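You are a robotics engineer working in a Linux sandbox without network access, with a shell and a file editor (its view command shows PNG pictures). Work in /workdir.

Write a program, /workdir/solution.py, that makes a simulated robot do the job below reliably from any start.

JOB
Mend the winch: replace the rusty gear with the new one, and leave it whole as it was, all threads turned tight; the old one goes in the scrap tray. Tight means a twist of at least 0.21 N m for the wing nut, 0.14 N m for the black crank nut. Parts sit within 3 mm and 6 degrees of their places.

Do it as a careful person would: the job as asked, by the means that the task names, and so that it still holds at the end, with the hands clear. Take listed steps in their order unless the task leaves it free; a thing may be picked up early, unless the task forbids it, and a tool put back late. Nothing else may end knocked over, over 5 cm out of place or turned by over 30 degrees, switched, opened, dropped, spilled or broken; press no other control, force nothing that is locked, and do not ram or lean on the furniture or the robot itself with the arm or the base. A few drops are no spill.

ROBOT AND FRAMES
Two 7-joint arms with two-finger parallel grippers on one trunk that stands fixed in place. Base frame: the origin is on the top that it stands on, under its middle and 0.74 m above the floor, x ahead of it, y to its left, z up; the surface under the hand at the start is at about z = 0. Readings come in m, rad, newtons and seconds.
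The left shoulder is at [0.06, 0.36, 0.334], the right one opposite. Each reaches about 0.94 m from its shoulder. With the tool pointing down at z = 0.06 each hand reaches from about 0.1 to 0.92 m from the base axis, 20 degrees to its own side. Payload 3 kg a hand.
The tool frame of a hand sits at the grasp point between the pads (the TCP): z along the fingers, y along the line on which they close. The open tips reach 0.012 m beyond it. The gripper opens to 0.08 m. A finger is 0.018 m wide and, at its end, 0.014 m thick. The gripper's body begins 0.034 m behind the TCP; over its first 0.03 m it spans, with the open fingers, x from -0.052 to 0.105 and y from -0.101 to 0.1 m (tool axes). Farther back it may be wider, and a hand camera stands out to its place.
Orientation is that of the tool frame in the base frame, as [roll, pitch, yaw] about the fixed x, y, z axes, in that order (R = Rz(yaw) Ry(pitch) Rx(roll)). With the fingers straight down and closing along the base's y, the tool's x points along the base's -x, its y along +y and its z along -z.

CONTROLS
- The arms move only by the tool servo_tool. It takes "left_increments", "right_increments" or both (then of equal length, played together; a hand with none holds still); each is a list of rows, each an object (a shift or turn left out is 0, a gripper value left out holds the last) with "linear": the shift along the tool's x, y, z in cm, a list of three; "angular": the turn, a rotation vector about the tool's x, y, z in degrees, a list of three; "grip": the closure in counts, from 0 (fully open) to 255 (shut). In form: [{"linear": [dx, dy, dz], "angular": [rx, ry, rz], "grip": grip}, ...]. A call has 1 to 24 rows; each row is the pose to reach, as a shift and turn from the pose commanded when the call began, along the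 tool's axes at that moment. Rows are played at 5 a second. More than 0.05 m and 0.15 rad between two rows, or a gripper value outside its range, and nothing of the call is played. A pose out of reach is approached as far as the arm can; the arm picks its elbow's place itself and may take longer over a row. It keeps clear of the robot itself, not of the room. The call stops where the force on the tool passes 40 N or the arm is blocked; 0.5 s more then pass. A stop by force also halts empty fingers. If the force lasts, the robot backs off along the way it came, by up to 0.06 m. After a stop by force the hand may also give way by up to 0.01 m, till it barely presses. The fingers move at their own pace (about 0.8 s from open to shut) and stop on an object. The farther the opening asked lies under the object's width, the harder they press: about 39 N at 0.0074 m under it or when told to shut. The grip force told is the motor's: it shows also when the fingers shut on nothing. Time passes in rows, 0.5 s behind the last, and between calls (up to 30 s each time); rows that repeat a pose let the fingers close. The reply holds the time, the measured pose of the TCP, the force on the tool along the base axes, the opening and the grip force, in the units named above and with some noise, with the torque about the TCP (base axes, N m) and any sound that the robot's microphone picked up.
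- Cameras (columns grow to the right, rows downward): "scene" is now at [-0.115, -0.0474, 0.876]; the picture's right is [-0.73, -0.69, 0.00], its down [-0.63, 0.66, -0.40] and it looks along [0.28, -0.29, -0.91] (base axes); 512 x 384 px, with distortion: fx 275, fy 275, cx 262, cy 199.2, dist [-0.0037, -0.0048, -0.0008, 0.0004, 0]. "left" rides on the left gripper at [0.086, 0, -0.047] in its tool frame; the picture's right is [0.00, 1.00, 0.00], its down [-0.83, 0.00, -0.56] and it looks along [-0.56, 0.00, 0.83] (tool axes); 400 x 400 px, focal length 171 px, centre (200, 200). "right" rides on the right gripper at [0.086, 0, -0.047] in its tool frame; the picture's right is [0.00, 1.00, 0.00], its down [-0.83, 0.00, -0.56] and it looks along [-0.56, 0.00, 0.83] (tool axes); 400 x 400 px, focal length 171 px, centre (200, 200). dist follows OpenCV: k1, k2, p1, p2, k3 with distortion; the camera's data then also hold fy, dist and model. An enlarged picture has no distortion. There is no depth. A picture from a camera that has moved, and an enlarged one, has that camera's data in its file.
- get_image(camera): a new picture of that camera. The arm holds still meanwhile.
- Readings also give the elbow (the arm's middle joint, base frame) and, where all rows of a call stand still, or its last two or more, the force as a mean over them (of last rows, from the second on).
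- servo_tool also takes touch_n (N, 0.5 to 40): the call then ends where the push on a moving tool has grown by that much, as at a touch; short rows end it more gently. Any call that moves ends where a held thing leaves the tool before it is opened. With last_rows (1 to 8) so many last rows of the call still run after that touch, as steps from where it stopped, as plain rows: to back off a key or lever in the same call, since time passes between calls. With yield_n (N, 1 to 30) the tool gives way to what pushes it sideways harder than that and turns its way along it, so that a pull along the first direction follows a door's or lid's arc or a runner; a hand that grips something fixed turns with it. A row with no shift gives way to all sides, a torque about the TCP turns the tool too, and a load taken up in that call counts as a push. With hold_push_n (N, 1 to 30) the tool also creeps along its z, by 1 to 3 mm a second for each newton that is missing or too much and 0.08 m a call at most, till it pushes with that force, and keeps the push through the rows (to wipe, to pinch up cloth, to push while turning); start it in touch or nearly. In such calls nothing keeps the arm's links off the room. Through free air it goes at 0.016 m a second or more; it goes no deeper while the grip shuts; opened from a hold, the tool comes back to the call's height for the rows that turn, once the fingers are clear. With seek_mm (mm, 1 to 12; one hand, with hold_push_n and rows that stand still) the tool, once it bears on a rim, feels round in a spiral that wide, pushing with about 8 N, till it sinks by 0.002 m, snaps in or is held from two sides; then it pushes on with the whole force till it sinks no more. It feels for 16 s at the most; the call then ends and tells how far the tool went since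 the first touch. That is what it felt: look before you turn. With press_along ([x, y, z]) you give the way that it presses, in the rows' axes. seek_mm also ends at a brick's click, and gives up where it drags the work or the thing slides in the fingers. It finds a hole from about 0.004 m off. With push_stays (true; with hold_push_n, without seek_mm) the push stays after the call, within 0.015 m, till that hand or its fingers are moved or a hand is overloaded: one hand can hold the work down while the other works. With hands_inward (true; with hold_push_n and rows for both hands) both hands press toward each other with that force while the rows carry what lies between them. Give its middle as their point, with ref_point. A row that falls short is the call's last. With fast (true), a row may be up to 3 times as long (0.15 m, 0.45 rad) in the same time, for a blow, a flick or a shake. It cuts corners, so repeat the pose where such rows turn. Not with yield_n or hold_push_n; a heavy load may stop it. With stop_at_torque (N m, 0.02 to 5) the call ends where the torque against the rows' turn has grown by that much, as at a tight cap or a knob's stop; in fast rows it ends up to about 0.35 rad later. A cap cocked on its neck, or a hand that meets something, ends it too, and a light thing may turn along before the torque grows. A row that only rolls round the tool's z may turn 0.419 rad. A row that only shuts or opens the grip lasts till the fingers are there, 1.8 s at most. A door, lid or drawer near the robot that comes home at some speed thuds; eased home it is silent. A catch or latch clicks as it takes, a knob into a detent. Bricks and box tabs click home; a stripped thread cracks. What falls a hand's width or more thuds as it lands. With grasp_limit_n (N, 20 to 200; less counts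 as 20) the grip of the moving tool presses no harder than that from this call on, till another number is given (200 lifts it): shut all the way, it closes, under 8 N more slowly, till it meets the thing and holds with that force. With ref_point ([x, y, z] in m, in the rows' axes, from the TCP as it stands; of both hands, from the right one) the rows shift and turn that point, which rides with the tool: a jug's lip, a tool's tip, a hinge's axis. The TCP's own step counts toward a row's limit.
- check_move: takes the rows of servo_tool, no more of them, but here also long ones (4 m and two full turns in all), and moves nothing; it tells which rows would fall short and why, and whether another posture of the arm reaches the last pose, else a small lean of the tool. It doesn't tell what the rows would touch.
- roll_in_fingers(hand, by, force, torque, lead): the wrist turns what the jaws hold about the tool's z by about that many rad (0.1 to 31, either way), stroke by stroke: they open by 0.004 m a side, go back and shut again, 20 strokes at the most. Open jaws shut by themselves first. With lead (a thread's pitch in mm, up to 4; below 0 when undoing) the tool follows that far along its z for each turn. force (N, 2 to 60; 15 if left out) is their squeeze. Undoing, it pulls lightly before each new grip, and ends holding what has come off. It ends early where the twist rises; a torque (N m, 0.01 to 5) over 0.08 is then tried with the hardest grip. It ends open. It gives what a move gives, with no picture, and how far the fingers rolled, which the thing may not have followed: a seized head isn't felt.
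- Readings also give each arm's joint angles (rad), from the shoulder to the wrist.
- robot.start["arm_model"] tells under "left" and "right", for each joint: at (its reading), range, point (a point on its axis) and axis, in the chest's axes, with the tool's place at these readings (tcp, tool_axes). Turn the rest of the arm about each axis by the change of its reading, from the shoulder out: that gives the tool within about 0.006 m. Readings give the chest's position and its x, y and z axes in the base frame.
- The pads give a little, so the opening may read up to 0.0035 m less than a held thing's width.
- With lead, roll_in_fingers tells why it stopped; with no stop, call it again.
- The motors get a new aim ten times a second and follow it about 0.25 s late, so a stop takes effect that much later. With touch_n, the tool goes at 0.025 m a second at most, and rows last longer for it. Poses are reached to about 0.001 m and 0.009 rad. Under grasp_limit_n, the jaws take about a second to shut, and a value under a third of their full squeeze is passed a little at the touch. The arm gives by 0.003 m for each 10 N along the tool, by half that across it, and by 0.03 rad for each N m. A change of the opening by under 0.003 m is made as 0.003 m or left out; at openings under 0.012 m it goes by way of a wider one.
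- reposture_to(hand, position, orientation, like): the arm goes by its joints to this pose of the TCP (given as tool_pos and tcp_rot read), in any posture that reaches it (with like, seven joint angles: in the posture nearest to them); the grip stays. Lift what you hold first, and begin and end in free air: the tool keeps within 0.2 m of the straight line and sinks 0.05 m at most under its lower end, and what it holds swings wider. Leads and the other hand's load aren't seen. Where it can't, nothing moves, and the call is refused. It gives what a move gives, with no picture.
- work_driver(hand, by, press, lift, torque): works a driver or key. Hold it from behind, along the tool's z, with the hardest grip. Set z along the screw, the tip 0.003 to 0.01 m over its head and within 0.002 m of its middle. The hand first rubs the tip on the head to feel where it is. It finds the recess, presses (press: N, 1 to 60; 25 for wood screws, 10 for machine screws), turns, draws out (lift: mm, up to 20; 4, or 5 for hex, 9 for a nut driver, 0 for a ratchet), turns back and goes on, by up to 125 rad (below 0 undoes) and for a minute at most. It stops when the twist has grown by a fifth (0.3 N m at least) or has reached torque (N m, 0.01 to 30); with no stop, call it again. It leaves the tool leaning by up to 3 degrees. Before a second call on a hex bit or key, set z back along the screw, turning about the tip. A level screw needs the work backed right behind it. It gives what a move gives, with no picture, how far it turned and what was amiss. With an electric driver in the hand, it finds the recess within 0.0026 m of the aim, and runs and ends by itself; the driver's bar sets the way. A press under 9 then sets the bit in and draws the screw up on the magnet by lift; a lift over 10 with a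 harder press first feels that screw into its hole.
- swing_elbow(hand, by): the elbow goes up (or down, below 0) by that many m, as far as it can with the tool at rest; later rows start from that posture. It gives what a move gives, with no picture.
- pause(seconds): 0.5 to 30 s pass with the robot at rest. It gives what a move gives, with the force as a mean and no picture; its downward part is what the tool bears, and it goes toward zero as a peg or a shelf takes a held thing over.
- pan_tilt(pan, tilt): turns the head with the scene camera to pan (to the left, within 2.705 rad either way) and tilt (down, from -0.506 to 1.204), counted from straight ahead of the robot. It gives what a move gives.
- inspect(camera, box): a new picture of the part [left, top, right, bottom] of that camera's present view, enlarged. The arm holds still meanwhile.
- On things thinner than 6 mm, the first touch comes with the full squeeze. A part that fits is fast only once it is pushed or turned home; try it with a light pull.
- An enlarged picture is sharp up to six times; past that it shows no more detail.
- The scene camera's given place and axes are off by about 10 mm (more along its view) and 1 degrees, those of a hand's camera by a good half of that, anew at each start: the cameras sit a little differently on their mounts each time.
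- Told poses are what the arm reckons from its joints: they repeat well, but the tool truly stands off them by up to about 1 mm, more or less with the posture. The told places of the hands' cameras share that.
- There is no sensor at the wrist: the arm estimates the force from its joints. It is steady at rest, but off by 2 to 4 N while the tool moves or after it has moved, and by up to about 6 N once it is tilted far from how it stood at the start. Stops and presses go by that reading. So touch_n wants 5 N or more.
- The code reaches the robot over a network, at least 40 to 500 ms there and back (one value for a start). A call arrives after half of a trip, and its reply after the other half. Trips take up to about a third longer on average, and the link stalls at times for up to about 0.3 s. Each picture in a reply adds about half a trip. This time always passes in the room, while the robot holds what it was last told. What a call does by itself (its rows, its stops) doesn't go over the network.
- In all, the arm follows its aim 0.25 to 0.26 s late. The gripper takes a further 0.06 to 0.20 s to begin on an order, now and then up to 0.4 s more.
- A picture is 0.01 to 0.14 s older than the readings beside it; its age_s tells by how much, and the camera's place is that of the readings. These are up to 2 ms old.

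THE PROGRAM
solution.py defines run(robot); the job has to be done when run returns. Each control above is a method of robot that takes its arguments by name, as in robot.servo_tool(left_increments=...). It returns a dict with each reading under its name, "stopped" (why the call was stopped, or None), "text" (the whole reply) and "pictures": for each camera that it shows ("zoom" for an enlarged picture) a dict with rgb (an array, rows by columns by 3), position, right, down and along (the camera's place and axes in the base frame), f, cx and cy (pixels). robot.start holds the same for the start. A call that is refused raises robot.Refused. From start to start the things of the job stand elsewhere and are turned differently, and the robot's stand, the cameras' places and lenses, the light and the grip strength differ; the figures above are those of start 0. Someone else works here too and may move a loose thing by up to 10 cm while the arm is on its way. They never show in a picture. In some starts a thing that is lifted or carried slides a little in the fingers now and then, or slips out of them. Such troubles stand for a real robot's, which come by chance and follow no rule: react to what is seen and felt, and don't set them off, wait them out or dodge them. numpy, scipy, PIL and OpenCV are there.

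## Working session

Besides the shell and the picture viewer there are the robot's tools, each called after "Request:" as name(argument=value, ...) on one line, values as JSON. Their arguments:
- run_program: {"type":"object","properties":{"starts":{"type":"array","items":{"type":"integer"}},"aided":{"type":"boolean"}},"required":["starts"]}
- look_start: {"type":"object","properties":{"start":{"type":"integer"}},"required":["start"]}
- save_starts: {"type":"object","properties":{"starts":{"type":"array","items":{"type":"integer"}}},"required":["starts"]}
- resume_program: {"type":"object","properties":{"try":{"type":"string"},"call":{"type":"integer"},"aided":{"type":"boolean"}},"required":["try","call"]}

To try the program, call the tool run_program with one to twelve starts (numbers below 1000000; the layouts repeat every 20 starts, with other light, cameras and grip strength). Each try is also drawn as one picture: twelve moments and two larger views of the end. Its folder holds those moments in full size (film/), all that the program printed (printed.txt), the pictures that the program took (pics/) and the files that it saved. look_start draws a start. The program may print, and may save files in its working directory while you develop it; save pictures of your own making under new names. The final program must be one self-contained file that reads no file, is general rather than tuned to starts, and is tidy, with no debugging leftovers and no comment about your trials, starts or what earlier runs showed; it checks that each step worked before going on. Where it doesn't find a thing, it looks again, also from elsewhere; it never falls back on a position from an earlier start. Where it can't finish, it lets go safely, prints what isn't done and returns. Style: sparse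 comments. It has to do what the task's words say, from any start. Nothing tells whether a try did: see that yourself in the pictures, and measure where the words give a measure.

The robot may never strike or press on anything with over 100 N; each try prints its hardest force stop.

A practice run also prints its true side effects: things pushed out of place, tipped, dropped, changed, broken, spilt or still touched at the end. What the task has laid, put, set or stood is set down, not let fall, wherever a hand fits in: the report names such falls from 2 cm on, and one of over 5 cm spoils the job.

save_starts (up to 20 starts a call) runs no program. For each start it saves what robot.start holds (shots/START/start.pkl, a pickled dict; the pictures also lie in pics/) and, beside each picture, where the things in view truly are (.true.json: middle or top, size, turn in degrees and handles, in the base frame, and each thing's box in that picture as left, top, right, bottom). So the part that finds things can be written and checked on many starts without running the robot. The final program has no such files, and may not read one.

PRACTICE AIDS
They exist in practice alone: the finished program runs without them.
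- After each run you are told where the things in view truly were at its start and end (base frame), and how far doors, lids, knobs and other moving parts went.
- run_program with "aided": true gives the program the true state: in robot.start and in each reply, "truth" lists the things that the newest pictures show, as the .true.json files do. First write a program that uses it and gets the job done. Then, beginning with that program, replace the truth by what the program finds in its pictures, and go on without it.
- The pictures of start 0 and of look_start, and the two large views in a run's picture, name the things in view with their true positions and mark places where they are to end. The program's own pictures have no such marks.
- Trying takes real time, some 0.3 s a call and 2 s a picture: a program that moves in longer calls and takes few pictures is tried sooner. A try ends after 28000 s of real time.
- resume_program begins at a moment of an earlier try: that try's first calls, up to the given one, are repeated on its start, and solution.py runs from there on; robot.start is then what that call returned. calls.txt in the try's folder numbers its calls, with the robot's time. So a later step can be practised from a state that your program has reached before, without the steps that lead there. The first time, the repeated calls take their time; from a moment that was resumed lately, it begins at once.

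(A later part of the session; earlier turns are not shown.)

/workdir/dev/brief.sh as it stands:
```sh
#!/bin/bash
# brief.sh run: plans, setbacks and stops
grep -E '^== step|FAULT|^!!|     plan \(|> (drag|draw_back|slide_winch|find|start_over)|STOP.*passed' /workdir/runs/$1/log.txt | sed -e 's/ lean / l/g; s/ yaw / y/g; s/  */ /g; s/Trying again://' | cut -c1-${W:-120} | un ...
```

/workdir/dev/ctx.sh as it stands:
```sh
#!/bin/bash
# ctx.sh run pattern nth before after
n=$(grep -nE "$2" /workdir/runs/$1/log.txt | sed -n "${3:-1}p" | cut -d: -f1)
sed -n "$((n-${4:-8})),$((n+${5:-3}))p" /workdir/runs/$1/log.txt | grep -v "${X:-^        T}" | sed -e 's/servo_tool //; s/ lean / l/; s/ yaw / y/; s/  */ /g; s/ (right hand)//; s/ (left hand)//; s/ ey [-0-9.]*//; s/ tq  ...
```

Request:
run_program(starts=[350,351,352,353,354,355,356,357,358,359,367,368], aided=true)

```text
start 350: the program ran to its end; ended at 1511 s after 740 calls; force stops 0; side effects: none; picture: runs/093_start350/film.png
truly, at the start (base frame, m): winch frame middle [0.34, 0.05, 0.055], turned -21.0 degrees; new gear middle [0.476, -0.262, 0.044], turned -30.0 degrees; winch cover plate middle [0.34, 0.05, 0.06], turned -21.0 degrees; winch crank middle [0.38, 0.073, 0.106], turned -21.0 degrees; wing nut middle [0.411, 0.023, 0.067], turned -21.0 degrees; black crank nut middle [0.367, 0.04, 0.108], turned -21.0 degrees; rusty gear middle [0.367, 0.04, 0.056], turned -21.0 degrees; winch scrap top [0.151, -0.19, 0.004], turned 154.0 degrees; leaflet middle [0.601, 0.009, 0.133], turned -83.0 degrees; oil can middle [0.63, 0.38, 0.093], turned -75.0 degrees; wire brush middle [0.62, -0.52, 0.02], turned -98.0 degrees
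truly, at the end (base frame, m): winch frame middle [0.34, 0.05, 0.055], turned -22.0 degrees; new gear middle [0.367, 0.039, 0.056], turned -19.0 degrees; winch cover plate middle [0.341, 0.05, 0.06], turned -22.0 degrees; winch crank middle [0.378, 0.072, 0.106], turned -20.0 degrees; wing nut middle [0.27, 0.078, 0.067], turned -19.0 degrees; black crank nut middle [0.367, 0.039, 0.108], turned -18.0 degrees; rusty gear middle [0.157, -0.177, 0.048], turned -26.0 degrees; winch scrap top [0.151, -0.19, 0.004], turned 154.0 degrees; oil can middle [0.63, 0.38, 0.093], turned -75.0 degrees; wire brush middle [0.62, -0.52, 0.02], turned -98.0 degrees
The wing nut is tight: 0.58 N m.
The wing nut is tight: 0.47 N m.
The black nut is tight: 0.57 N m.
The winch is mended.
steps 17

start 351: the program ran to its end; ended at 1493 s after 730 calls; force stops 0; side effects: none; picture: runs/093_start351/film.png
truly, at the start (base frame, m): winch frame middle [0.236, 0.117, 0.055], turned -56.0 degrees; new gear middle [0.408, -0.019, 0.044], turned -113.0 degrees; winch cover plate middle [0.236, 0.117, 0.06], turned -56.0 degrees; winch crank middle [0.281, 0.113, 0.106], turned -56.0 degrees; wing nut middle [0.194, 0.181, 0.067], turned -56.0 degrees; wing nut middle [0.278, 0.054, 0.067], turned -56.0 degrees; black crank nut middle [0.252, 0.093, 0.108], turned -56.0 degrees; winch scrap top [0.233, -0.161, 0.004], turned -38.0 degrees; oil can middle [0.63, 0.38, 0.093], turned -75.0 degrees; leaflet middle [0.592, -0.148, 0.133], turned -86.0 degrees
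truly, at the end (base frame, m): winch frame middle [0.239, 0.118, 0.055], turned -56.0 degrees; new gear middle [0.254, 0.094, 0.056], turned -113.0 degrees; winch cover plate middle [0.239, 0.118, 0.06], turned -56.0 degrees; winch crank middle [0.283, 0.114, 0.106], turned -55.0 degrees; wing nut middle [0.196, 0.181, 0.067], turned -13.0 degrees; wing nut middle [0.281, 0.055, 0.067], turned -17.0 degrees; black crank nut middle [0.255, 0.094, 0.108], turned -45.0 degrees; rusty gear middle [0.242, -0.149, 0.048], turned -68.0 degrees; winch scrap top [0.233, -0.161, 0.004], turned -38.0 degrees; oil can middle [0.63, 0.38, 0.093], turned -75.0 degrees; wire brush middle [0.62, -0.52, 0.02], turned -98.0 degrees
Trying again: the rusty gear met something before it stood
Trying again: the right arm fell short
The wing nut is tight: 0.45 N m.
The wing nut is tight: 0.51 N m.
The black nut is tight: 0.55 N m.
The winch is mended.
steps 17

start 352: the program ran to its end; ended at 1351 s after 696 calls; force stops 0; side effects: none; picture: runs/093_start352/film.png
truly, at the start (base frame, m): winch frame middle [0.239, 0.015, 0.055], turned -75.0 degrees; new gear middle [0.397, -0.225, 0.044], turned 94.0 degrees; winch cover plate middle [0.239, 0.015, 0.06], turned -75.0 degrees; winch crank middle [0.281, -0.004, 0.106], turned -75.0 degrees; wing nut middle [0.22, 0.088, 0.067], turned -75.0 degrees; black crank nut middle [0.247, -0.013, 0.108], turned -75.0 degrees; winch scrap top [0.342, -0.468, 0.004], turned -58.0 degrees; oil can middle [0.63, 0.28, 0.093], turned -75.0 degrees; leaflet middle [0.59, -0.086, 0.133], turned -98.0 degrees; scrap tray middle [0.342, -0.468, 0.018], turned -58.0 degrees; wire brush middle [0.62, -0.62,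 0.02], turned -98.0 degrees
truly, at the end (base frame, m): winch frame middle [0.238, 0.013, 0.055], turned -76.0 degrees; new gear middle [0.245, -0.015, 0.056], turned 166.0 degrees; winch cover plate middle [0.238, 0.013, 0.06], turned -76.0 degrees; winch crank middle [0.279, -0.006, 0.106], turned -75.0 degrees; wing nut middle [0.22, 0.087, 0.067], turned -7.0 degrees; wing nut middle [0.256, -0.061, 0.067], turned -14.0 degrees; black crank nut middle [0.245, -0.015, 0.108], turned -73.0 degrees; rusty gear middle [0.356, -0.46, 0.048], turned -177.0 degrees; winch scrap top [0.342, -0.468, 0.004], turned -58.0 degrees; scrap tray middle [0.342, -0.468, 0.018], turned -58.0 degrees; oil can middle [0.63, 0.28, 0.093], turned -75.0 degrees; wire brush middle [0.62, -0.62, 0.02], turned -98.0 degrees
The wing nut is tight: 0.43 N m.
The wing nut is tight: 0.46 N m.
The black nut is tight: 0.54 N m.
The winch is mended.
steps 17

start 353: the program ran to its end; ended at 1356 s after 711 calls; force stops 0; side effects: none; picture: runs/093_start353/film.png
truly, at the start (base frame, m): winch frame middle [0.213, 0.085, 0.055], turned -80.0 degrees; new gear middle [0.339, 0.052, 0.044], turned -90.0 degrees; winch cover plate middle [0.213, 0.085, 0.06], turned -80.0 degrees; winch crank middle [0.253, 0.062, 0.106], turned -80.0 degrees; black crank nut middle [0.218, 0.056, 0.108], turned -80.0 degrees; winch scrap top [0.262, -0.136, 0.004], turned 72.0 degrees; leaflet middle [0.501, 0.188, 0.133], turned -89.0 degrees; oil can middle [0.63, 0.58, 0.093], turned -75.0 degrees; wire brush middle [0.62, -0.32, 0.02], turned -98.0 degrees; scrap tray middle [0.262, -0.136, 0.018], turned 72.0 degrees
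truly, at the end (base frame, m): winch frame middle [0.206, 0.071, 0.055], turned -82.0 degrees; new gear middle [0.21, 0.043, 0.056], turned -82.0 degrees; winch cover plate middle [0.206, 0.072, 0.06], turned -82.0 degrees; winch crank middle [0.245, 0.047, 0.106], turned -83.0 degrees; wing nut middle [0.217, -0.004, 0.067], turned -20.0 degrees; black crank nut middle [0.211, 0.042, 0.108], turned 88.0 degrees; rusty gear middle [0.267, -0.115, 0.048], turned -108.0 degrees; winch scrap top [0.262, -0.136, 0.004], turned 72.0 degrees; wire brush middle [0.62, -0.32, 0.02], turned -98.0 degrees; oil can middle [0.63, 0.58, 0.093], turned -75.0 degrees; scrap tray middle [0.262, -0.136, 0.018], turned 72.0 degrees
The wing nut is tight: 0.82 N m.
The wing nut is tight: 0.54 N m.
The black nut is tight: 0.65 N m.
The winch is mended.
steps 17

start 354: the program ran to its end; ended at 1438 s after 748 calls; force stops 0; side effects: none; picture: runs/093_start354/film.png
truly, at the start (base frame, m): winch frame middle [0.28, 0.259, 0.055], turned -96.0 degrees; new gear middle [0.279, 0.032, 0.044], turned -66.0 degrees; winch cover plate middle [0.28, 0.259, 0.06], turned -96.0 degrees; winch crank middle [0.312, 0.226, 0.106], turned -96.0 degrees; wing nut middle [0.289, 0.335, 0.067], turned -96.0 degrees; wing nut middle [0.272, 0.184, 0.067], turned -96.0 degrees; black crank nut middle [0.277, 0.23, 0.108], turned -96.0 degrees; winch scrap top [0.246, -0.18, 0.004], turned -118.0 degrees; leaflet middle [0.545, 0.156, 0.133], turned -99.0 degrees; oil can middle [0.63, 0.58, 0.093], turned -75.0 degrees
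truly, at the end (base frame, m): winch frame middle [0.291, 0.26, 0.055], turned -97.0 degrees; new gear middle [0.287, 0.232, 0.056], turned -37.0 degrees; winch cover plate middle [0.291, 0.261, 0.06], turned -96.0 degrees; winch crank middle [0.322, 0.227, 0.106], turned -98.0 degrees; wing nut middle [0.299, 0.336, 0.067], turned -25.0 degrees; wing nut middle [0.282, 0.185, 0.067], turned -35.0 degrees; black crank nut middle [0.287, 0.231, 0.108], turned -81.0 degrees; rusty gear middle [0.269, -0.167, 0.048], turned -118.0 degrees; winch scrap top [0.246, -0.18, 0.004], turned -118.0 degrees; wire brush middle [0.62, -0.32, 0.02], turned -98.0 degrees; scrap tray middle [0.246, -0.18, 0.018], turned -118.0 degrees; oil can middle [0.63, 0.58, 0.093], turned -75.0 degrees
The wing nut is tight: 0.74 N m.
The wing nut is tight: 0.52 N m.
The black nut is tight: 0.51 N m.
The winch is mended.
steps 17

start 355: the program ran to its end; ended at 1413 s after 721 calls; force stops 0; side effects: none; picture: runs/093_start355/film.png
truly, at the start (base frame, m): winch frame middle [0.249, -0.122, 0.055], turned -87.0 degrees; new gear middle [0.415, -0.196, 0.044], turned 175.0 degrees; winch cover plate middle [0.249, -0.122, 0.06], turned -87.0 degrees; winch crank middle [0.286, -0.149, 0.106], turned -87.0 degrees; wing nut middle [0.245, -0.046, 0.067], turned -87.0 degrees; wing nut middle [0.253, -0.197, 0.067], turned -87.0 degrees; black crank nut middle [0.251, -0.151, 0.108], turned -87.0 degrees; winch scrap top [0.291, -0.533, 0.004], turned -129.0 degrees; leaflet middle [0.608, -0.185, 0.133], turned -90.0 degrees; oil can middle [0.63, 0.23, 0.093], turned -75.0 degrees; scrap tray middle [0.291, -0.533, 0.018], turned -129.0 degrees
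truly, at the end (base frame, m): winch frame middle [0.25, -0.121, 0.055], turned -87.0 degrees; new gear middle [0.251, -0.15, 0.056], turned 154.0 degrees; winch cover plate middle [0.25, -0.121, 0.06], turned -87.0 degrees; winch crank middle [0.287, -0.148, 0.106], turned -87.0 degrees; wing nut middle [0.254, -0.197, 0.067], turned -66.0 degrees; black crank nut middle [0.252, -0.15, 0.108], turned -84.0 degrees; rusty gear middle [0.303, -0.541, 0.048], turned -130.0 degrees; winch scrap top [0.291, -0.533, 0.004], turned -129.0 degrees; scrap tray middle [0.291, -0.533, 0.018], turned -129.0 degrees; oil can middle [0.63, 0.23, 0.093], turned -75.0 degrees; wire brush middle [0.62, -0.67, 0.02], turned -98.0 degrees
The wing nut is tight: 0.51 N m.
The wing nut is tight: 0.59 N m.
The black nut is tight: 0.21 N m.
The winch is mended.
steps 17

start 356: the program ran to its end; ended at 1547 s after 744 calls; force stops 0; side effects: none; picture: runs/093_start356/film.png
truly, at the start (base frame, m): winch frame middle [0.305, 0.074, 0.055], turned -118.0 degrees; new gear middle [0.255, -0.175, 0.044], turned -40.0 degrees; winch cover plate middle [0.305, 0.074, 0.06], turned -118.0 degrees; winch crank middle [0.323, 0.032, 0.106], turned -118.0 degrees; wing nut middle [0.34, 0.141, 0.067], turned -118.0 degrees; wing nut middle [0.27, 0.007, 0.067], turned -118.0 degrees; black crank nut middle [0.292, 0.048, 0.108], turned -118.0 degrees; winch scrap top [0.112, -0.153, 0.004], turned -169.0 degrees; leaflet middle [0.589, -0.09, 0.133], turned -81.0 degrees; oil can middle [0.63, 0.38, 0.093], turned -75.0 degrees
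truly, at the end (base frame, m): winch frame middle [0.303, 0.076, 0.055], turned -118.0 degrees; new gear middle [0.29, 0.05, 0.056], turned 2.0 degrees; winch cover plate middle [0.303, 0.075, 0.06], turned -118.0 degrees; winch crank middle [0.32, 0.033, 0.106], turned -119.0 degrees; wing nut middle [0.339, 0.143, 0.067], turned -22.0 degrees; wing nut middle [0.268, 0.008, 0.067], turned -46.0 degrees; black crank nut middle [0.29, 0.05, 0.108], turned 26.0 degrees; rusty gear middle [0.13, -0.134, 0.048], turned -169.0 degrees; winch scrap top [0.112, -0.154, 0.004], turned -169.0 degrees; oil can middle [0.63, 0.38, 0.093], turned -75.0 degrees; wire brush middle [0.62, -0.52, 0.02], turned -98.0 degrees
The wing nut is tight: 0.48 N m.
The wing nut is tight: 0.55 N m.
The black nut is tight: 0.45 N m.
The winch is mended.
steps 17

start 357: the program ran to its end; ended at 1330 s after 693 calls; force stops 0; side effects: none; picture: runs/093_start357/film.png
truly, at the start (base frame, m): winch frame middle [0.297, 0.178, 0.055], turned -73.0 degrees; new gear middle [0.429, -0.031, 0.044], turned 134.0 degrees; winch cover plate middle [0.297, 0.178, 0.06], turned -73.0 degrees; winch crank middle [0.339, 0.161, 0.106], turned -73.0 degrees; wing nut middle [0.319, 0.106, 0.067], turned -73.0 degrees; black crank nut middle [0.305, 0.151, 0.108], turned -73.0 degrees; winch scrap top [0.194, -0.086, 0.004], turned -137.0 degrees; leaflet middle [0.585, 0.08, 0.133], turned -86.0 degrees; oil can middle [0.63, 0.48, 0.093], turned -75.0 degrees
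truly, at the end (base frame, m): winch frame middle [0.299, 0.177, 0.055], turned -72.0 degrees; new gear middle [0.308, 0.149, 0.056], turned 169.0 degrees; winch cover plate middle [0.299, 0.178, 0.06], turned -73.0 degrees; winch crank middle [0.341, 0.16, 0.106], turned -72.0 degrees; wing nut middle [0.276, 0.249, 0.067], turned -16.0 degrees; wing nut middle [0.322, 0.105, 0.067], turned -35.0 degrees; black crank nut middle [0.308, 0.149, 0.108], turned 112.0 degrees; rusty gear middle [0.184, -0.076, 0.048], turned -46.0 degrees; winch scrap top [0.194, -0.086, 0.004], turned -137.0 degrees; wire brush middle [0.62, -0.42, 0.02], turned -98.0 degrees
The wing nut is tight: 0.48 N m.
The wing nut is tight: 0.74 N m.
The black nut is tight: 0.48 N m.
The winch is mended.
steps 17

start 358: the program ran to its end; ended at 1839 s after 904 calls; force stops 0; side effects: none; picture: runs/093_start358/film.png
truly, at the start (base frame, m): winch frame middle [0.121, -0.142, 0.055], turned -10.0 degrees; new gear middle [0.236, -0.359, 0.044], turned 143.0 degrees; winch cover plate middle [0.121, -0.142, 0.06], turned -10.0 degrees; winch crank middle [0.156, -0.113, 0.106], turned -10.0 degrees; black crank nut middle [0.15, -0.147, 0.108], turned -10.0 degrees; winch scrap top [0.181, -0.545, 0.004], turned -83.0 degrees; oil can middle [0.48, 0.13, 0.093], turned -75.0 degrees; leaflet middle [0.413, -0.246, 0.133], turned -95.0 degrees; scrap tray middle [0.181, -0.545, 0.018], turned -83.0 degrees; wire brush middle [0.47, -0.77, 0.02], turned -98.0 degrees
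truly, at the end (base frame, m): winch frame middle [0.122, -0.142, 0.055], turned -8.0 degrees; new gear middle [0.151, -0.147, 0.056], turned -67.0 degrees; winch cover plate middle [0.123, -0.142, 0.06], turned -8.0 degrees; winch crank middle [0.156, -0.112, 0.106], turned -8.0 degrees; wing nut middle [0.047, -0.131, 0.067], turned 95.0 degrees; wing nut middle [0.197, -0.153, 0.067], turned 105.0 degrees; black crank nut middle [0.151, -0.146, 0.108], turned -2.0 degrees; rusty gear middle [0.199, -0.566, 0.048], turned 97.0 degrees; winch scrap top [0.181, -0.545, 0.004], turned -83.0 degrees; scrap tray middle [0.181, -0.545, 0.018], turned -83.0 degrees; wire brush middle [0.47, -0.77, 0.02], turned -98.0 degrees; oil can middle [0.48, 0.13, 0.093], turned -75.0 degrees
The wing nut is tight: 0.50 N m.
The wing nut is tight: 0.65 N m.
The black nut is tight: 0.44 N m.
The winch is mended.
steps 17

start 359: the program ran to its end; ended at 1726 s after 793 calls; force stops 1, the hardest at 40 N; side effects: none; picture: runs/093_start359/film.png
truly, at the start (base frame, m): winch frame middle [0.207, -0.067, 0.055], turned -148.0 degrees; new gear middle [0.327, -0.199, 0.044], turned -50.0 degrees; winch cover plate middle [0.207, -0.067, 0.06], turned -148.0 degrees; winch crank middle [0.201, -0.113, 0.106], turned -148.0 degrees; black crank nut middle [0.182, -0.083, 0.108], turned -148.0 degrees; winch scrap top [0.279, -0.416, 0.004], turned -48.0 degrees; scrap tray middle [0.279, -0.416, 0.018], turned -48.0 degrees; leaflet middle [0.532, -0.236, 0.133], turned -94.0 degrees; oil can middle [0.58, 0.18, 0.093], turned -75.0 degrees
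truly, at the end (base frame, m): winch frame middle [0.23, -0.065, 0.055], turned -150.0 degrees; new gear middle [0.205, -0.079, 0.056], turned -89.0 degrees; winch cover plate middle [0.231, -0.065, 0.06], turned -150.0 degrees; winch crank middle [0.222, -0.11, 0.106], turned -151.0 degrees; black crank nut middle [0.205, -0.08, 0.108], turned -143.0 degrees; rusty gear middle [0.305, -0.422, 0.048], turned 162.0 degrees; winch scrap top [0.279, -0.416, 0.004], turned -48.0 degrees; scrap tray middle [0.279, -0.416, 0.018], turned -48.0 degrees; oil can middle [0.58, 0.18, 0.093], turned -75.0 degrees; wire brush middle [0.57, -0.72, 0.02], turned -98.0 degrees
Trying again: the winch did not follow the hand
The wing nut is tight: 0.55 N m.
Trying again: the wing nut is not where it was
The wing nut is tight: 0.54 N m.
The black nut is tight: 0.55 N m.
The winch is mended.
steps 17

start 367: the program ran to its end; ended at 1669 s after 789 calls; force stops 0; side effects: none; picture: runs/093_start367/film.png
truly, at the start (base frame, m): winch frame middle [0.324, 0.105, 0.055], turned -76.0 degrees; new gear middle [0.181, -0.246, 0.044], turned -129.0 degrees; winch cover plate middle [0.324, 0.105, 0.06], turned -76.0 degrees; winch crank middle [0.365, 0.085, 0.106], turned -76.0 degrees; wing nut middle [0.306, 0.179, 0.067], turned -76.0 degrees; wing nut middle [0.342, 0.031, 0.067], turned -76.0 degrees; black crank nut middle [0.331, 0.077, 0.108], turned -76.0 degrees; rusty gear middle [0.331, 0.077, 0.056], turned -76.0 degrees; winch scrap top [0.317, -0.123, 0.004], turned 164.0 degrees; leaflet middle [0.556, -0.04, 0.133], turned -83.0 degrees; oil can middle [0.63, 0.38, 0.093], turned -75.0 degrees; scrap tray middle [0.317, -0.123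, 0.018], turned 164.0 degrees
truly, at the end (base frame, m): winch frame middle [0.323, 0.104, 0.055], turned -77.0 degrees; new gear middle [0.33, 0.076, 0.056], turned 163.0 degrees; winch cover plate middle [0.323, 0.105, 0.06], turned -77.0 degrees; winch crank middle [0.364, 0.083, 0.106], turned -78.0 degrees; wing nut middle [0.306, 0.178, 0.067], turned -25.0 degrees; wing nut middle [0.341, 0.03, 0.067], turned -22.0 degrees; black crank nut middle [0.33, 0.076, 0.108], turned -74.0 degrees; rusty gear middle [0.316, -0.123, 0.048], turned -76.0 degrees; winch scrap top [0.317, -0.123, 0.004], turned 164.0 degrees; oil can middle [0.63, 0.38, 0.093], turned -75.0 degrees; wire brush middle [0.62, -0.52, 0.02], turned -98.0 degrees
Trying again: the cover plate slipped out of the fingers
Trying again: the right arm met something on its way
Trying again: the cover plate slipped out of the fingers
The wing nut is tight: 0.83 N m.
The wing nut is tight: 0.46 N m.
The black nut is tight: 0.52 N m.
The winch is mended.
steps 17

start 368: the program ran to its end; ended at 1440 s after 773 calls; force stops 0; side effects: none; picture: runs/093_start368/film.png
truly, at the start (base frame, m): winch frame middle [0.316, -0.208, 0.055], turned -95.0 degrees; new gear middle [0.185, -0.333, 0.044], turned 71.0 degrees; winch cover plate middle [0.316, -0.208, 0.06], turned -95.0 degrees; winch crank middle [0.349, -0.24, 0.106], turned -95.0 degrees; wing nut middle [0.322, -0.132, 0.067], turned -95.0 degrees; wing nut middle [0.309, -0.283, 0.067], turned -95.0 degrees; black crank nut middle [0.313, -0.236, 0.108], turned -95.0 degrees; rusty gear middle [0.314, -0.236, 0.056], turned -95.0 degrees; winch scrap top [0.367, -0.605, 0.004], turned -118.0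 degrees; leaflet middle [0.528, -0.206, 0.133], turned -90.0 degrees; scrap tray middle [0.367, -0.605, 0.018], turned -118.0 degrees; oil can middle [0.58, 0.18, 0.093], turned -75.0 degrees
truly, at the end (base frame, m): winch frame middle [0.315, -0.207, 0.055], turned -96.0 degrees; new gear middle [0.312, -0.236, 0.056], turned 86.0 degrees; winch cover plate middle [0.315, -0.207, 0.06], turned -95.0 degrees; winch crank middle [0.347, -0.238, 0.106], turned -95.0 degrees; wing nut middle [0.322, -0.131, 0.067], turned -61.0 degrees; wing nut middle [0.307, -0.283, 0.067], turned 122.0 degrees; black crank nut middle [0.312, -0.236, 0.108], turned -90.0 degrees; rusty gear middle [0.37, -0.605, 0.048], turned 152.0 degrees; winch scrap top [0.367, -0.605, 0.004], turned -118.0 degrees; scrap tray middle [0.367, -0.605, 0.018], turned -118.0 degrees; oil can middle [0.58, 0.18, 0.093], turned -75.0 degrees; wire brush middle [0.57, -0.72, 0.02], turned -98.0 degrees
The wing nut is tight: 0.84 N m.
Trying again: the wing nut slipped out of the fingers
Trying again: the wing nut did not catch the thread
The wing nut is tight: 0.50 N m.
The black nut is tight: 0.77 N m.
The winch is mended.
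steps 17
```

```bash
cd /workdir && for r in 351 359 367 368; do echo "=== $r"; W=150 dev/brief.sh 093_start$r | grep -v '^plan\|^== step' ; done; echo; grep -n 'twist ' runs/093_start355/log.txt | tail -22
```

```text
=== 351
> slide_winch 
!!  the rusty gear met something before it stood
!!  the right arm fell short
!! The wing nut is tight: 0.45 N m.
!! The wing nut is tight: 0.51 N m.
!! The black nut is tight: 0.55 N m.
> slide_winch 
!! The winch is mended.
!! steps 17
=== 359
> slide_winch 
#50 servo_tool left_=6 t112 [247.0 -46.3 68.1] y-148.8 l11.3 f[ 3. -1. -1.] tq -0.03 w 51.8 q3 0.24 q7 -1.88 q2 0.28 ey 0.22 STOP row 5 (left hand): 
!!  the winch did not follow the hand
> slide_winch 
!! The wing nut is tight: 0.55 N m.
!!  the wing nut is not where it was
> find wing nut
!! The wing nut is tight: 0.54 N m.
!! The black nut is tight: 0.55 N m.
!! The winch is mended.
!! steps 17
=== 367
!!  the cover plate slipped out of the fingers
> find cover plate
!!  the right arm met something on its way
!!  the cover plate slipped out of the fingers
> find cover plate
!! The wing nut is tight: 0.83 N m.
!! The wing nut is tight: 0.46 N m.
!! The black nut is tight: 0.52 N m.
!! The winch is mended.
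!! steps 17
=== 368
!! The wing nut is tight: 0.84 N m.
!!  the wing nut slipped out of the fingers
> find wing nut
> start_over wing nut 
!!  the wing nut did not catch the thread
!! The wing nut is tight: 0.50 N m.
!! The black nut is tight: 0.77 N m.
!! The winch is mended.
!! steps 17

940:   > twist black nut
942:     twist 0.33 at -1
945:   > twist black nut
947:     twist 0.35 at -4
950:   > twist black nut
952:     twist 0.25 at -7
955:   > twist black nut
957:     twist 0.38 at -10
960:   > twist black nut
962:     twist 0.25 at -13
965:   > twist black nut
967:     twist 0.18 at -15
970:   > twist black nut
972:     twist 0.35 at -18
975:   > twist black nut
977:     twist 0.29 at -21
980:   > twist black nut
982:     twist 0.12 at -24
985:   > twist black nut
987:     twist 0.19 at -27
990:   > twist black nut
992:     twist 0.21 at -30
```

```bash
cd /workdir && W=190 X=NOTHING dev/ctx.sh 093_start351 'met something before' 1 14 22
```

```text
 > set_down right 
 #313 swing_elbow hand=right by=0.2 t693 [245.0 -146.5 138.9] y81.8 l0.1 f[-0. 2. -3.] w 16.8 q3 -1.00 q2 -0.57
 #314 right=3 t695 [242.6 -149.1 117.9] y81.8 l0.1 f[ 0. 1. -2.] w 16.8 q3 -1.12 q2 -0.48
 #315 swing_elbow hand=right by=0.2 t696 [242.8 -149.1 118.1] y81.8 l0.1 f[ 0. 1. -2.] w 16.8 q3 -1.12 q2 -0.48
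 T rusty gear [0.243, -0.149, 0.076] y-68.0 t0 z0.033
 > trace_held right
 #317 inspect camer=right box=[122, 162, 282, 322]
 nominal q 0.67 [243.1 -149.2 33.0] y-68.3 l0.4
 match n228 [243.1 -149.3 33.4] y-68.3 l0.6 q 0.69 (0.1s)
 match n228 [243.1 -149.3 33.4] y-68.3 l0.6 q 0.69 (0.3s)
 match n228 [243.1 -149.3 33.4] y-68.3 l0.6 q 0.69 (0.1s)
 hold [-0.0 0.0 85.0] y150.0 l0.0 slid False change [ 0. -0. 0.] [0. 0. 0.] world [243.0 -149.0 33.1] yaw -68.2 lean 0.1
 #318 right=1 t699 [242.8 -149.1 118.1] y81.8 l0.1 f[ 0. 1. -2.] w 16.8 q3 -1.12 q2 -0.48
 #319 right=11 touch=6 t700 [242.8 -149.1 118.1] y81.8 l0.1 f[ 0. 1. -2.] w 16.8 q3 -1.12 q2 -0.48
!! Trying again: the rusty gear met something before it stood
 > recover
 > lift right rusty gear
 #320 right=4 touch=12 t702 [243.5 -149.7 136.0] y81.8 l0.1 f[-2. -1. -4.] w 16.8 q3 -1.08 q2 -0.61
 > choose rusty gear 
 #321 check_move right=22 right hand would fall short: row 13, 14, 15, 16, 17, 18, 20 (row 13: the arm would meet the robot's body; short by 0.009 m and 0.0 rad; another posture of the a
 T rusty gear [0.243, -0.15, 0.094] y-68.0 t0 z0.051
 #322 check_move right=22 right hand would fall short: row 12, 13, 14, 15, 16, 17, 18, 20 (row 12: the arm would meet the robot's body; short by 0.006 m and 0.017 rad; another posture of
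 plan None
 > park rusty gear 
 > choose rusty gear 
 plan ('right', '[-0.0 0.0 85.0] y150.0 l0.0', '[490.0 180.0 0.0] yaw -30.0 lean 0.0')
 > set_down right 
 #323 swing_elbow hand=right by=0.2 t703 [243.6 -149.6 135.9] y81.8 l0.1 f[-2. -0. -4.] w 16.8 q3 -1.08 q2 -0.61
 #324 right=24 t709 [435.8 107.1 112.0] y111.8 l0.1 f[-2. -0. -3.] w 16.8 q3 -1.56 q2 -1.64
 #325 right=5 t710 [436.1 107.5 112.9] y111.9 l0.1 f[ 0. -0. -3.] w 16.8 q3 -1.55 q2 -1.67
 #326 right=21 t714 [271.0 -112.1 137.1] y86.4 l0.3 f[-0. 1. -3.] w 16.8 q3 -1.52 q2 -1.44
!! Trying again: the right arm fell short
 > recover
 > lift right rusty gear
 #327 right=4 touch=12 t716 [271.0 -111.8 155.3] y86.4 l0.3 f[-1. 0. -4.] w 16.8 q3 -1.46 q2 -1.44
 #328 right=6 t718 [269.8 -111.5 330.7] y86.5 l0.2 f[-1. 0. -4.] w 16.8 q3 -0.93 q2 -1.38
 #329 reposture_to hand=right posit=[0.3180404161899571, -0.05436108949854934, 0.33] orien=[3.141592653589793, 0.0, -1.486553674338175] like=[np.float64(0.8696408158541701), -0.5, 0, 2.5, 0,
```

```bash
cd /workdir && ls runs/093_start355 | head -40 | tr '\n' ' '; echo; sed -n 905,1000p runs/093_start355/log.txt | cut -c1-170 | sed 's/servo_tool //'
```

```text
calls.txt film film.png job01.bin job02.bin job03.bin job04.bin job05.bin job06.bin job07.bin job08.bin job09.bin job10.bin job11.bin job12.bin job13.bin job14.bin job15.bin job16.bin job17.bin log.txt pics printed.txt solution.py 
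  #628 left_=16 t1257 [252.1 -150.4 120.5] yaw -24.7 lean 0.0 f[-2. -2. -1.] tq -0.04 w 28.5 q3 -0.17 q7 0.71 q2 0.34 ey 0.18
  #629 left_=11 stop_=0.45 t1260 [251.0 -150.1 119.8] yaw 155.1 lean 0.1 f[-4.  0. -0.] tq -0.12 w 28.5 q3 0.34 q7 -2.22 q2 0.35 ey 0.20
  #630 left_=16 t1264 [252.0 -150.4 119.9] yaw -24.4 lean 0.1 f[-2. -0. -2.] tq -0.04 w 28.5 q3 -0.19 q7 0.70 q2 0.34 ey 0.18
  #631 left_=11 stop_=0.45 t1267 [250.9 -150.0 119.4] yaw 155.3 lean 0.3 f[-5.  2. -1.] tq -0.02 w 28.5 q3 0.32 q7 -2.23 q2 0.35 ey 0.20
  #632 left_=16 t1272 [251.7 -150.6 119.1] yaw -24.7 lean 0.3 f[-2.  2. -1.] tq -0.09 w 28.5 q3 -0.16 q7 0.71 q2 0.34 ey 0.18
  #633 left_=11 stop_=0.45 t1274 [251.2 -150.0 118.6] yaw 155.2 lean 0.2 f[-5.  2. -1.] tq -0.03 w 28.5 q3 0.34 q7 -2.22 q2 0.36 ey 0.20
  #634 left_=16 t1279 [251.6 -150.4 118.5] yaw -24.6 lean 0.1 f[-2. -2. -2.] tq 0.01 w 28.5 q3 -0.17 q7 0.71 q2 0.34 ey 0.18
  #635 left_=11 stop_=0.45 t1282 [251.1 -150.1 118.1] yaw 155.3 lean 0.2 f[-5.  2. -2.] tq -0.02 w 28.5 q3 0.34 q7 -2.22 q2 0.36 ey 0.20
  #636 left_=16 t1286 [251.9 -150.4 118.1] yaw -24.5 lean 0.3 f[-2. -0. -2.] tq 0.07 w 28.5 q3 -0.19 q7 0.70 q2 0.34 ey 0.18
  #637 left_=11 stop_=0.45 t1289 [250.6 -149.9 117.6] yaw 155.1 lean 0.1 f[-5.  3. -1.] tq -0.12 w 28.5 q3 0.33 q7 -2.22 q2 0.35 ey 0.20
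  #638 left_=16 t1294 [251.9 -150.7 117.5] yaw -24.6 lean 0.1 f[-1. -2. -2.] tq -0.04 w 28.5 q3 -0.17 q7 0.71 q2 0.34 ey 0.18
  #639 left_=11 stop_=0.45 t1297 [250.5 -150.2 117.0] yaw 155.2 lean 0.1 f[-6.  1. -2.] tq -0.02 w 28.5 q3 0.35 q7 -2.21 q2 0.36 ey 0.20
  #640 left_=16 t1301 [252.1 -150.6 117.1] yaw -24.5 lean 0.1 f[-3. -1. -2.] tq -0.05 w 28.5 q3 -0.18 q7 0.70 q2 0.34 ey 0.18
  #641 left_=10 stop_=0.45 t1304 [250.4 -150.1 116.5] yaw 173.1 lean 0.1 f[-5.  0. -2.] tq 0.14 w 28.5 q3 0.27 q7 -1.93 q2 0.35 ey 0.20
  #642 left_=4 t1306 [250.4 -150.0 116.5] yaw 166.2 lean 0.2 f[-4.  1. -1.] tq 0.18 w 28.5 q3 0.29 q7 -2.04 q2 0.35 ey 0.20
   > twist black nut
  #644 left_=1 t1308 [250.4 -150.0 116.4] yaw 166.2 lean 0.2 f[-0.  2. -1.] tq -0.07 w 46.4 q3 0.29 q7 -2.04 q2 0.35 ey 0.20
     twist 0.24 at 10
  #646 left_=1 t1311 [250.4 -150.0 116.4] yaw 166.2 lean 0.2 f[-0.  2. -1.] tq -0.07 w 28.5 q3 0.29 q7 -2.04 q2 0.35 ey 0.20
  #647 left_=2 t1312 [250.4 -150.0 116.4] yaw 163.4 lean 0.2 f[-4.  3. -1.] tq 0.23 w 28.5 q3 0.30 q7 -2.09 q2 0.36 ey 0.20
   > twist black nut
  #649 left_=1 t1314 [251.8 -150.1 116.4] yaw 162.9 lean 0.2 f[-2.  2. -1.] tq -0.03 w 46.4 q3 0.30 q7 -2.10 q2 0.36 ey 0.20
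     twist 0.27 at 7
  #651 left_=1 t1317 [251.6 -150.5 116.4] yaw 162.9 lean 0.2 f[-3. -0. -1.] tq 0.00 w 28.5 q3 0.30 q7 -2.10 q2 0.36 ey 0.20
  #652 left_=2 t1318 [251.6 -150.5 116.4] yaw 160.6 lean 0.2 f[-3. -2. -3.] tq 0.35 w 28.5 q3 0.31 q7 -2.13 q2 0.36 ey 0.20
   > twist black nut
  #654 left_=1 t1320 [252.3 -149.7 116.4] yaw 160.1 lean 0.2 f[-2.  1. -3.] tq 0.04 w 46.4 q3 0.31 q7 -2.14 q2 0.36 ey 0.20
     twist 0.32 at 5
  #656 left_=16 t1326 [251.9 -150.5 116.2] yaw -19.9 lean 0.2 f[-0. -1. -2.] tq -0.07 w 28.5 q3 -0.18 q7 0.79 q2 0.35 ey 0.18
  #657 left_=2 t1327 [251.9 -150.5 116.2] yaw -22.1 lean 0.2 f[-2.  1. -1.] tq 0.34 w 28.5 q3 -0.17 q7 0.75 q2 0.35 ey 0.18
   > twist black nut
  #659 left_=1 t1330 [252.0 -150.4 115.9] yaw -22.8 lean 0.2 f[-3.  1. -1.] tq -0.04 w 46.4 q3 -0.17 q7 0.74 q2 0.35 ey 0.18
     twist 0.36 at 2
  #661 left_=1 t1333 [251.9 -150.6 116.0] yaw -22.8 lean 0.2 f[-3.  1. -1.] tq -0.03 w 28.5 q3 -0.17 q7 0.74 q2 0.35 ey 0.18
  #662 left_=2 t1334 [252.3 -150.7 116.0] yaw -24.8 lean 0.1 f[ 0. -2. -2.] tq 0.41 w 28.5 q3 -0.16 q7 0.71 q2 0.35 ey 0.18
   > twist black nut
  #664 left_=1 t1336 [251.6 -150.0 116.0] yaw -25.5 lean 0.1 f[-1.  2. -1.] tq -0.01 w 46.4 q3 -0.16 q7 0.70 q2 0.34 ey 0.18
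     twist 0.33 at -1
  #666 left_=1 t1339 [251.5 -150.4 116.0] yaw -25.5 lean 0.1 f[-2.  0. -1.] tq -0.06 w 28.5 q3 -0.16 q7 0.70 q2 0.35 ey 0.18
  #667 left_=2 t1340 [251.9 -150.6 116.0] yaw -27.7 lean 0.1 f[-4. -2. -1.] tq 0.34 w 28.9 q3 -0.15 q7 0.66 q2 0.35 ey 0.18
   > twist black nut
  #669 left_=1 t1343 [252.0 -150.6 115.9] yaw -27.9 lean 0.2 f[-2.  2. -2.] tq -0.08 w 46.8 q3 -0.15 q7 0.66 q2 0.35 ey 0.18
     twist 0.35 at -4
  #671 left_=1 t1346 [252.0 -150.6 116.0] yaw -27.9 lean 0.2 f[-2.  2. -1.] tq -0.08 w 28.9 q3 -0.15 q7 0.66 q2 0.35 ey 0.18
  #672 left_=2 t1347 [252.3 -150.8 116.0] yaw -30.4 lean 0.1 f[ 1. -2. -1.] tq 0.25 w 28.9 q3 -0.14 q7 0.62 q2 0.35 ey 0.18
   > twist black nut
  #674 left_=1 t1349 [251.6 -150.2 116.0] yaw -31.5 lean 0.1 f[-1.  0. -2.] tq -0.02 w 46.8 q3 -0.14 q7 0.60 q2 0.34 ey 0.18
     twist 0.25 at -7
  #676 left_=1 t1352 [251.7 -150.5 115.9] yaw -31.5 lean 0.1 f[-0. -2. -2.] tq -0.10 w 28.9 q3 -0.14 q7 0.60 q2 0.34 ey 0.18
  #677 left_=2 t1353 [252.0 -150.6 116.0] yaw -33.6 lean 0.2 f[-3. -3. -2.] tq 0.32 w 28.9 q3 -0.13 q7 0.56 q2 0.34 ey 0.18
   > twist black nut
  #679 left_=1 t1356 [252.7 -149.9 115.9] yaw -34.2 lean 0.2 f[-2.  1. -2.] tq -0.14 w 47.2 q3 -0.13 q7 0.55 q2 0.34 ey 0.18
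     twist 0.38 at -10
  #681 left_=1 t1359 [252.3 -150.9 116.0] yaw -34.2 lean 0.3 f[-2. -2. -2.] tq -0.22 w 28.9 q3 -0.13 q7 0.55 q2 0.34 ey 0.18
  #682 left_=2 t1360 [252.0 -150.8 116.0] yaw -36.3 lean 0.1 f[-1. -3. -1.] tq 0.27 w 29.3 q3 -0.12 q7 0.53 q2 0.34 ey 0.18
   > twist black nut
  #684 left_=1 t1362 [252.6 -150.1 116.2] yaw -37.3 lean 0.0 f[-2.  2. -3.] tq -0.01 w 47.2 q3 -0.12 q7 0.51 q2 0.34 ey 0.18
     twist 0.25 at -13
  #686 left_=1 t1365 [251.9 -150.5 116.1] yaw -37.3 lean 0.1 f[-3. -1. -2.] tq -0.04 w 29.3 q3 -0.12 q7 0.51 q2 0.34 ey 0.18
  #687 left_=2 t1366 [251.6 -150.3 116.1] yaw -39.5 lean 0.2 f[-4.  0. -4.] tq 0.30 w 29.3 q3 -0.11 q7 0.47 q2 0.34 ey 0.18
   > twist black nut
  #689 left_=1 t1369 [251.8 -150.0 115.8] yaw -40.2 lean 0.3 f[-1.  3. -4.] tq 0.06 w 47.2 q3 -0.11 q7 0.46 q2 0.34 ey 0.18
     twist 0.18 at -15
  #691 left_=1 t1372 [251.6 -150.3 115.8] yaw -40.2 lean 0.3 f[-2.  1. -3.] tq 0.01 w 29.3 q3 -0.11 q7 0.46 q2 0.34 ey 0.18
  #692 left_=2 t1373 [251.9 -150.5 115.8] yaw -42.3 lean 0.1 f[-1.  0. -4.] tq 0.33 w 29.3 q3 -0.10 q7 0.43 q2 0.34 ey 0.18
   > twist black nut
  #694 left_=1 t1376 [252.5 -149.8 116.4] yaw -42.8 lean 0.1 f[-1.  3. -2.] tq -0.06 w 47.2 q3 -0.10 q7 0.42 q2 0.34 ey 0.18
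     twist 0.35 at -18
  #696 left_=1 t1378 [251.9 -150.5 116.4] yaw -42.9 lean 0.1 f[-3. -1. -2.] tq -0.11 w 28.9 q3 -0.10 q7 0.42 q2 0.34 ey 0.18
  #697 left_=2 t1379 [252.0 -150.6 116.4] yaw -45.0 lean 0.1 f[-2.  0. -3.] tq 0.19 w 28.9 q3 -0.09 q7 0.38 q2 0.34 ey 0.18
   > twist black nut
  #699 left_=1 t1382 [252.0 -150.5 116.3] yaw -45.5 lean 0.1 f[-2.  1. -3.] tq -0.12 w 47.2 q3 -0.09 q7 0.38 q2 0.34 ey 0.18
     twist 0.29 at -21
  #701 left_=1 t1384 [252.1 -150.6 116.4] yaw -45.5 lean 0.1 f[-1.  2. -3.] tq -0.12 w 28.9 q3 -0.09 q7 0.38 q2 0.34 ey 0.18
  #702 left_=2 t1386 [252.0 -150.6 116.4] yaw -47.9 lean 0.0 f[ 0. -2. -2.] tq 0.14 w 28.9 q3 -0.09 q7 0.34 q2 0.34 ey 0.19
   > twist black nut
  #704 left_=1 t1388 [252.0 -150.6 116.3] yaw -48.5 lean 0.2 f[-1.  1. -2.] tq -0.04 w 46.8 q3 -0.09 q7 0.33 q2 0.34 ey 0.19
     twist 0.12 at -24
  #706 left_=1 t1391 [252.0 -150.6 116.3] yaw -48.5 lean 0.2 f[-1.  1. -2.] tq -0.05 w 28.9 q3 -0.09 q7 0.33 q2 0.34 ey 0.19
  #707 left_=2 t1393 [252.0 -150.6 116.3] yaw -51.1 lean 0.2 f[ 1. -2. -3.] tq 0.16 w 28.9 q3 -0.08 q7 0.29 q2 0.34 ey 0.19
   > twist black nut
  #709 left_=1 t1395 [252.0 -150.6 116.2] yaw -51.3 lean 0.1 f[-0.  1. -3.] tq -0.10 w 46.8 q3 -0.07 q7 0.28 q2 0.34 ey 0.19
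     twist 0.19 at -27
  #711 left_=1 t1398 [252.0 -150.6 116.2] yaw -51.3 lean 0.1 f[-0.  1. -3.] tq -0.09 w 28.9 q3 -0.07 q7 0.28 q2 0.34 ey 0.19
  #712 left_=2 t1400 [252.0 -150.6 116.2] yaw -53.5 lean 0.2 f[ 0.  1. -3.] tq 0.12 w 28.9 q3 -0.07 q7 0.25 q2 0.34 ey 0.19
   > twist black nut
  #714 left_=1 t1402 [251.7 -150.3 115.9] yaw -54.3 lean 0.4 f[-0.  1. -2.] tq -0.12 w 46.8 q3 -0.06 q7 0.23 q2 0.34 ey 0.19
     twist 0.21 at -30
  #716 left_=2 t1404 [252.0 -150.2 146.5] yaw -54.3 lean 0.3 f[-2.  2. -0.] tq -0.16 w 46.8 q3 -0.06 q7 0.24 q2 0.28 ey 0.20
!! The black nut is tight: 0.21 N m.
== step 16 put_back after call 716
== step 17 make_way after call 716
  #717 left_=5 t1406 [290.6 -9.2 146.6] yaw -58.0 lean 0.1 f[-1.  3. -2.] tq -0.20 w 46.8 q3 -0.12 q7 -0.01 q2 0.02 ey 0.28
  #718 left_=5 t1408 [329.7 131.2 146.6] yaw -55.3 lean 0.1 f[-1.  1. -2.] tq -0.18 w 46.8 q3 -0.33 q7 -0.16 q2 -0.20 ey 0.36
  #719 left_=5 t1410 [368.5 272.4 146.9] yaw -45.7 lean 0.4 f[-1.  0. -1.] tq 0.00 w 46.8 q3 -0.50 q7 -0.30 q2 -0.32 ey 0.41
  #720 left_=8 t1412 [407.3 411.7 331.6] yaw -36.2 lean 0.4 f[-1. -0. -2.] tq -0.08 w 46.8 q3 -0.53 q7 -0.46 q2 -0.71 ey 0.46
```

```bash
cd /workdir && for r in runs/09[13]_*; do echo -n "$r: "; awk '/== step 15/{f=1} /== step 16/{f=0} f && /^ *twist /{printf "%s ", $2}' $r/log.txt; echo; done
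```

```text
runs/091_start328: 0.12 0.17 0.52 
runs/091_start337: 0.28 0.23 0.11 0.17 0.25 0.33 0.31 0.16 0.15 0.10 0.37 0.43 
runs/091_start338: 
runs/091_start340: 0.15 0.06 0.24 0.15 0.27 0.14 0.25 0.30 0.43 
runs/091_start341: 0.09 0.08 0.09 0.58 
runs/091_start342: 0.16 0.20 0.20 0.23 0.22 0.30 0.22 0.19 0.27 0.35 0.60 
runs/091_start343: 0.22 0.23 0.26 0.20 0.26 0.41 0.42 0.42 0.35 0.30 0.28 0.26 
runs/091_start344: 0.14 0.19 0.25 0.25 0.13 0.33 0.53 
runs/091_start345: 0.11 0.18 0.40 0.36 0.29 0.49 
runs/091_start346: 0.26 0.21 0.24 0.26 0.35 0.33 0.41 0.17 0.25 0.35 0.41 0.72 
runs/091_start347: 
runs/091_start349: 0.27 0.23 0.20 0.00 0.56 
runs/093_start350: 0.04 0.14 0.22 0.16 0.38 0.57 
runs/093_start351: 0.13 0.23 0.21 0.55 
runs/093_start352: 0.25 0.17 0.25 0.19 0.36 0.25 0.28 0.16 0.03 0.29 0.32 0.54 
runs/093_start353: 0.16 0.19 0.19 0.15 0.23 0.31 0.03 0.39 0.65 
runs/093_start354: 0.15 0.15 0.20 0.19 0.08 0.28 0.33 0.51 
runs/093_start355: 0.24 0.27 0.32 0.36 0.33 0.35 0.25 0.38 0.25 0.18 0.35 0.29 0.12 0.19 0.21 
runs/093_start356: 0.16 0.22 0.21 0.32 0.22 0.22 0.33 0.29 0.39 0.35 0.19 0.22 0.18 0.20 0.45 
runs/093_start357: 0.22 0.48 
runs/093_start358: 0.11 0.14 0.35 0.36 0.36 0.44 
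runs/093_start359: 0.20 0.18 0.31 0.23 0.30 0.55 
runs/093_start367: 0.19 0.12 0.07 0.16 0.09 0.00 0.27 0.28 0.23 0.41 0.42 0.52 
runs/093_start368: 0.07 0.21 0.42 0.77 
```

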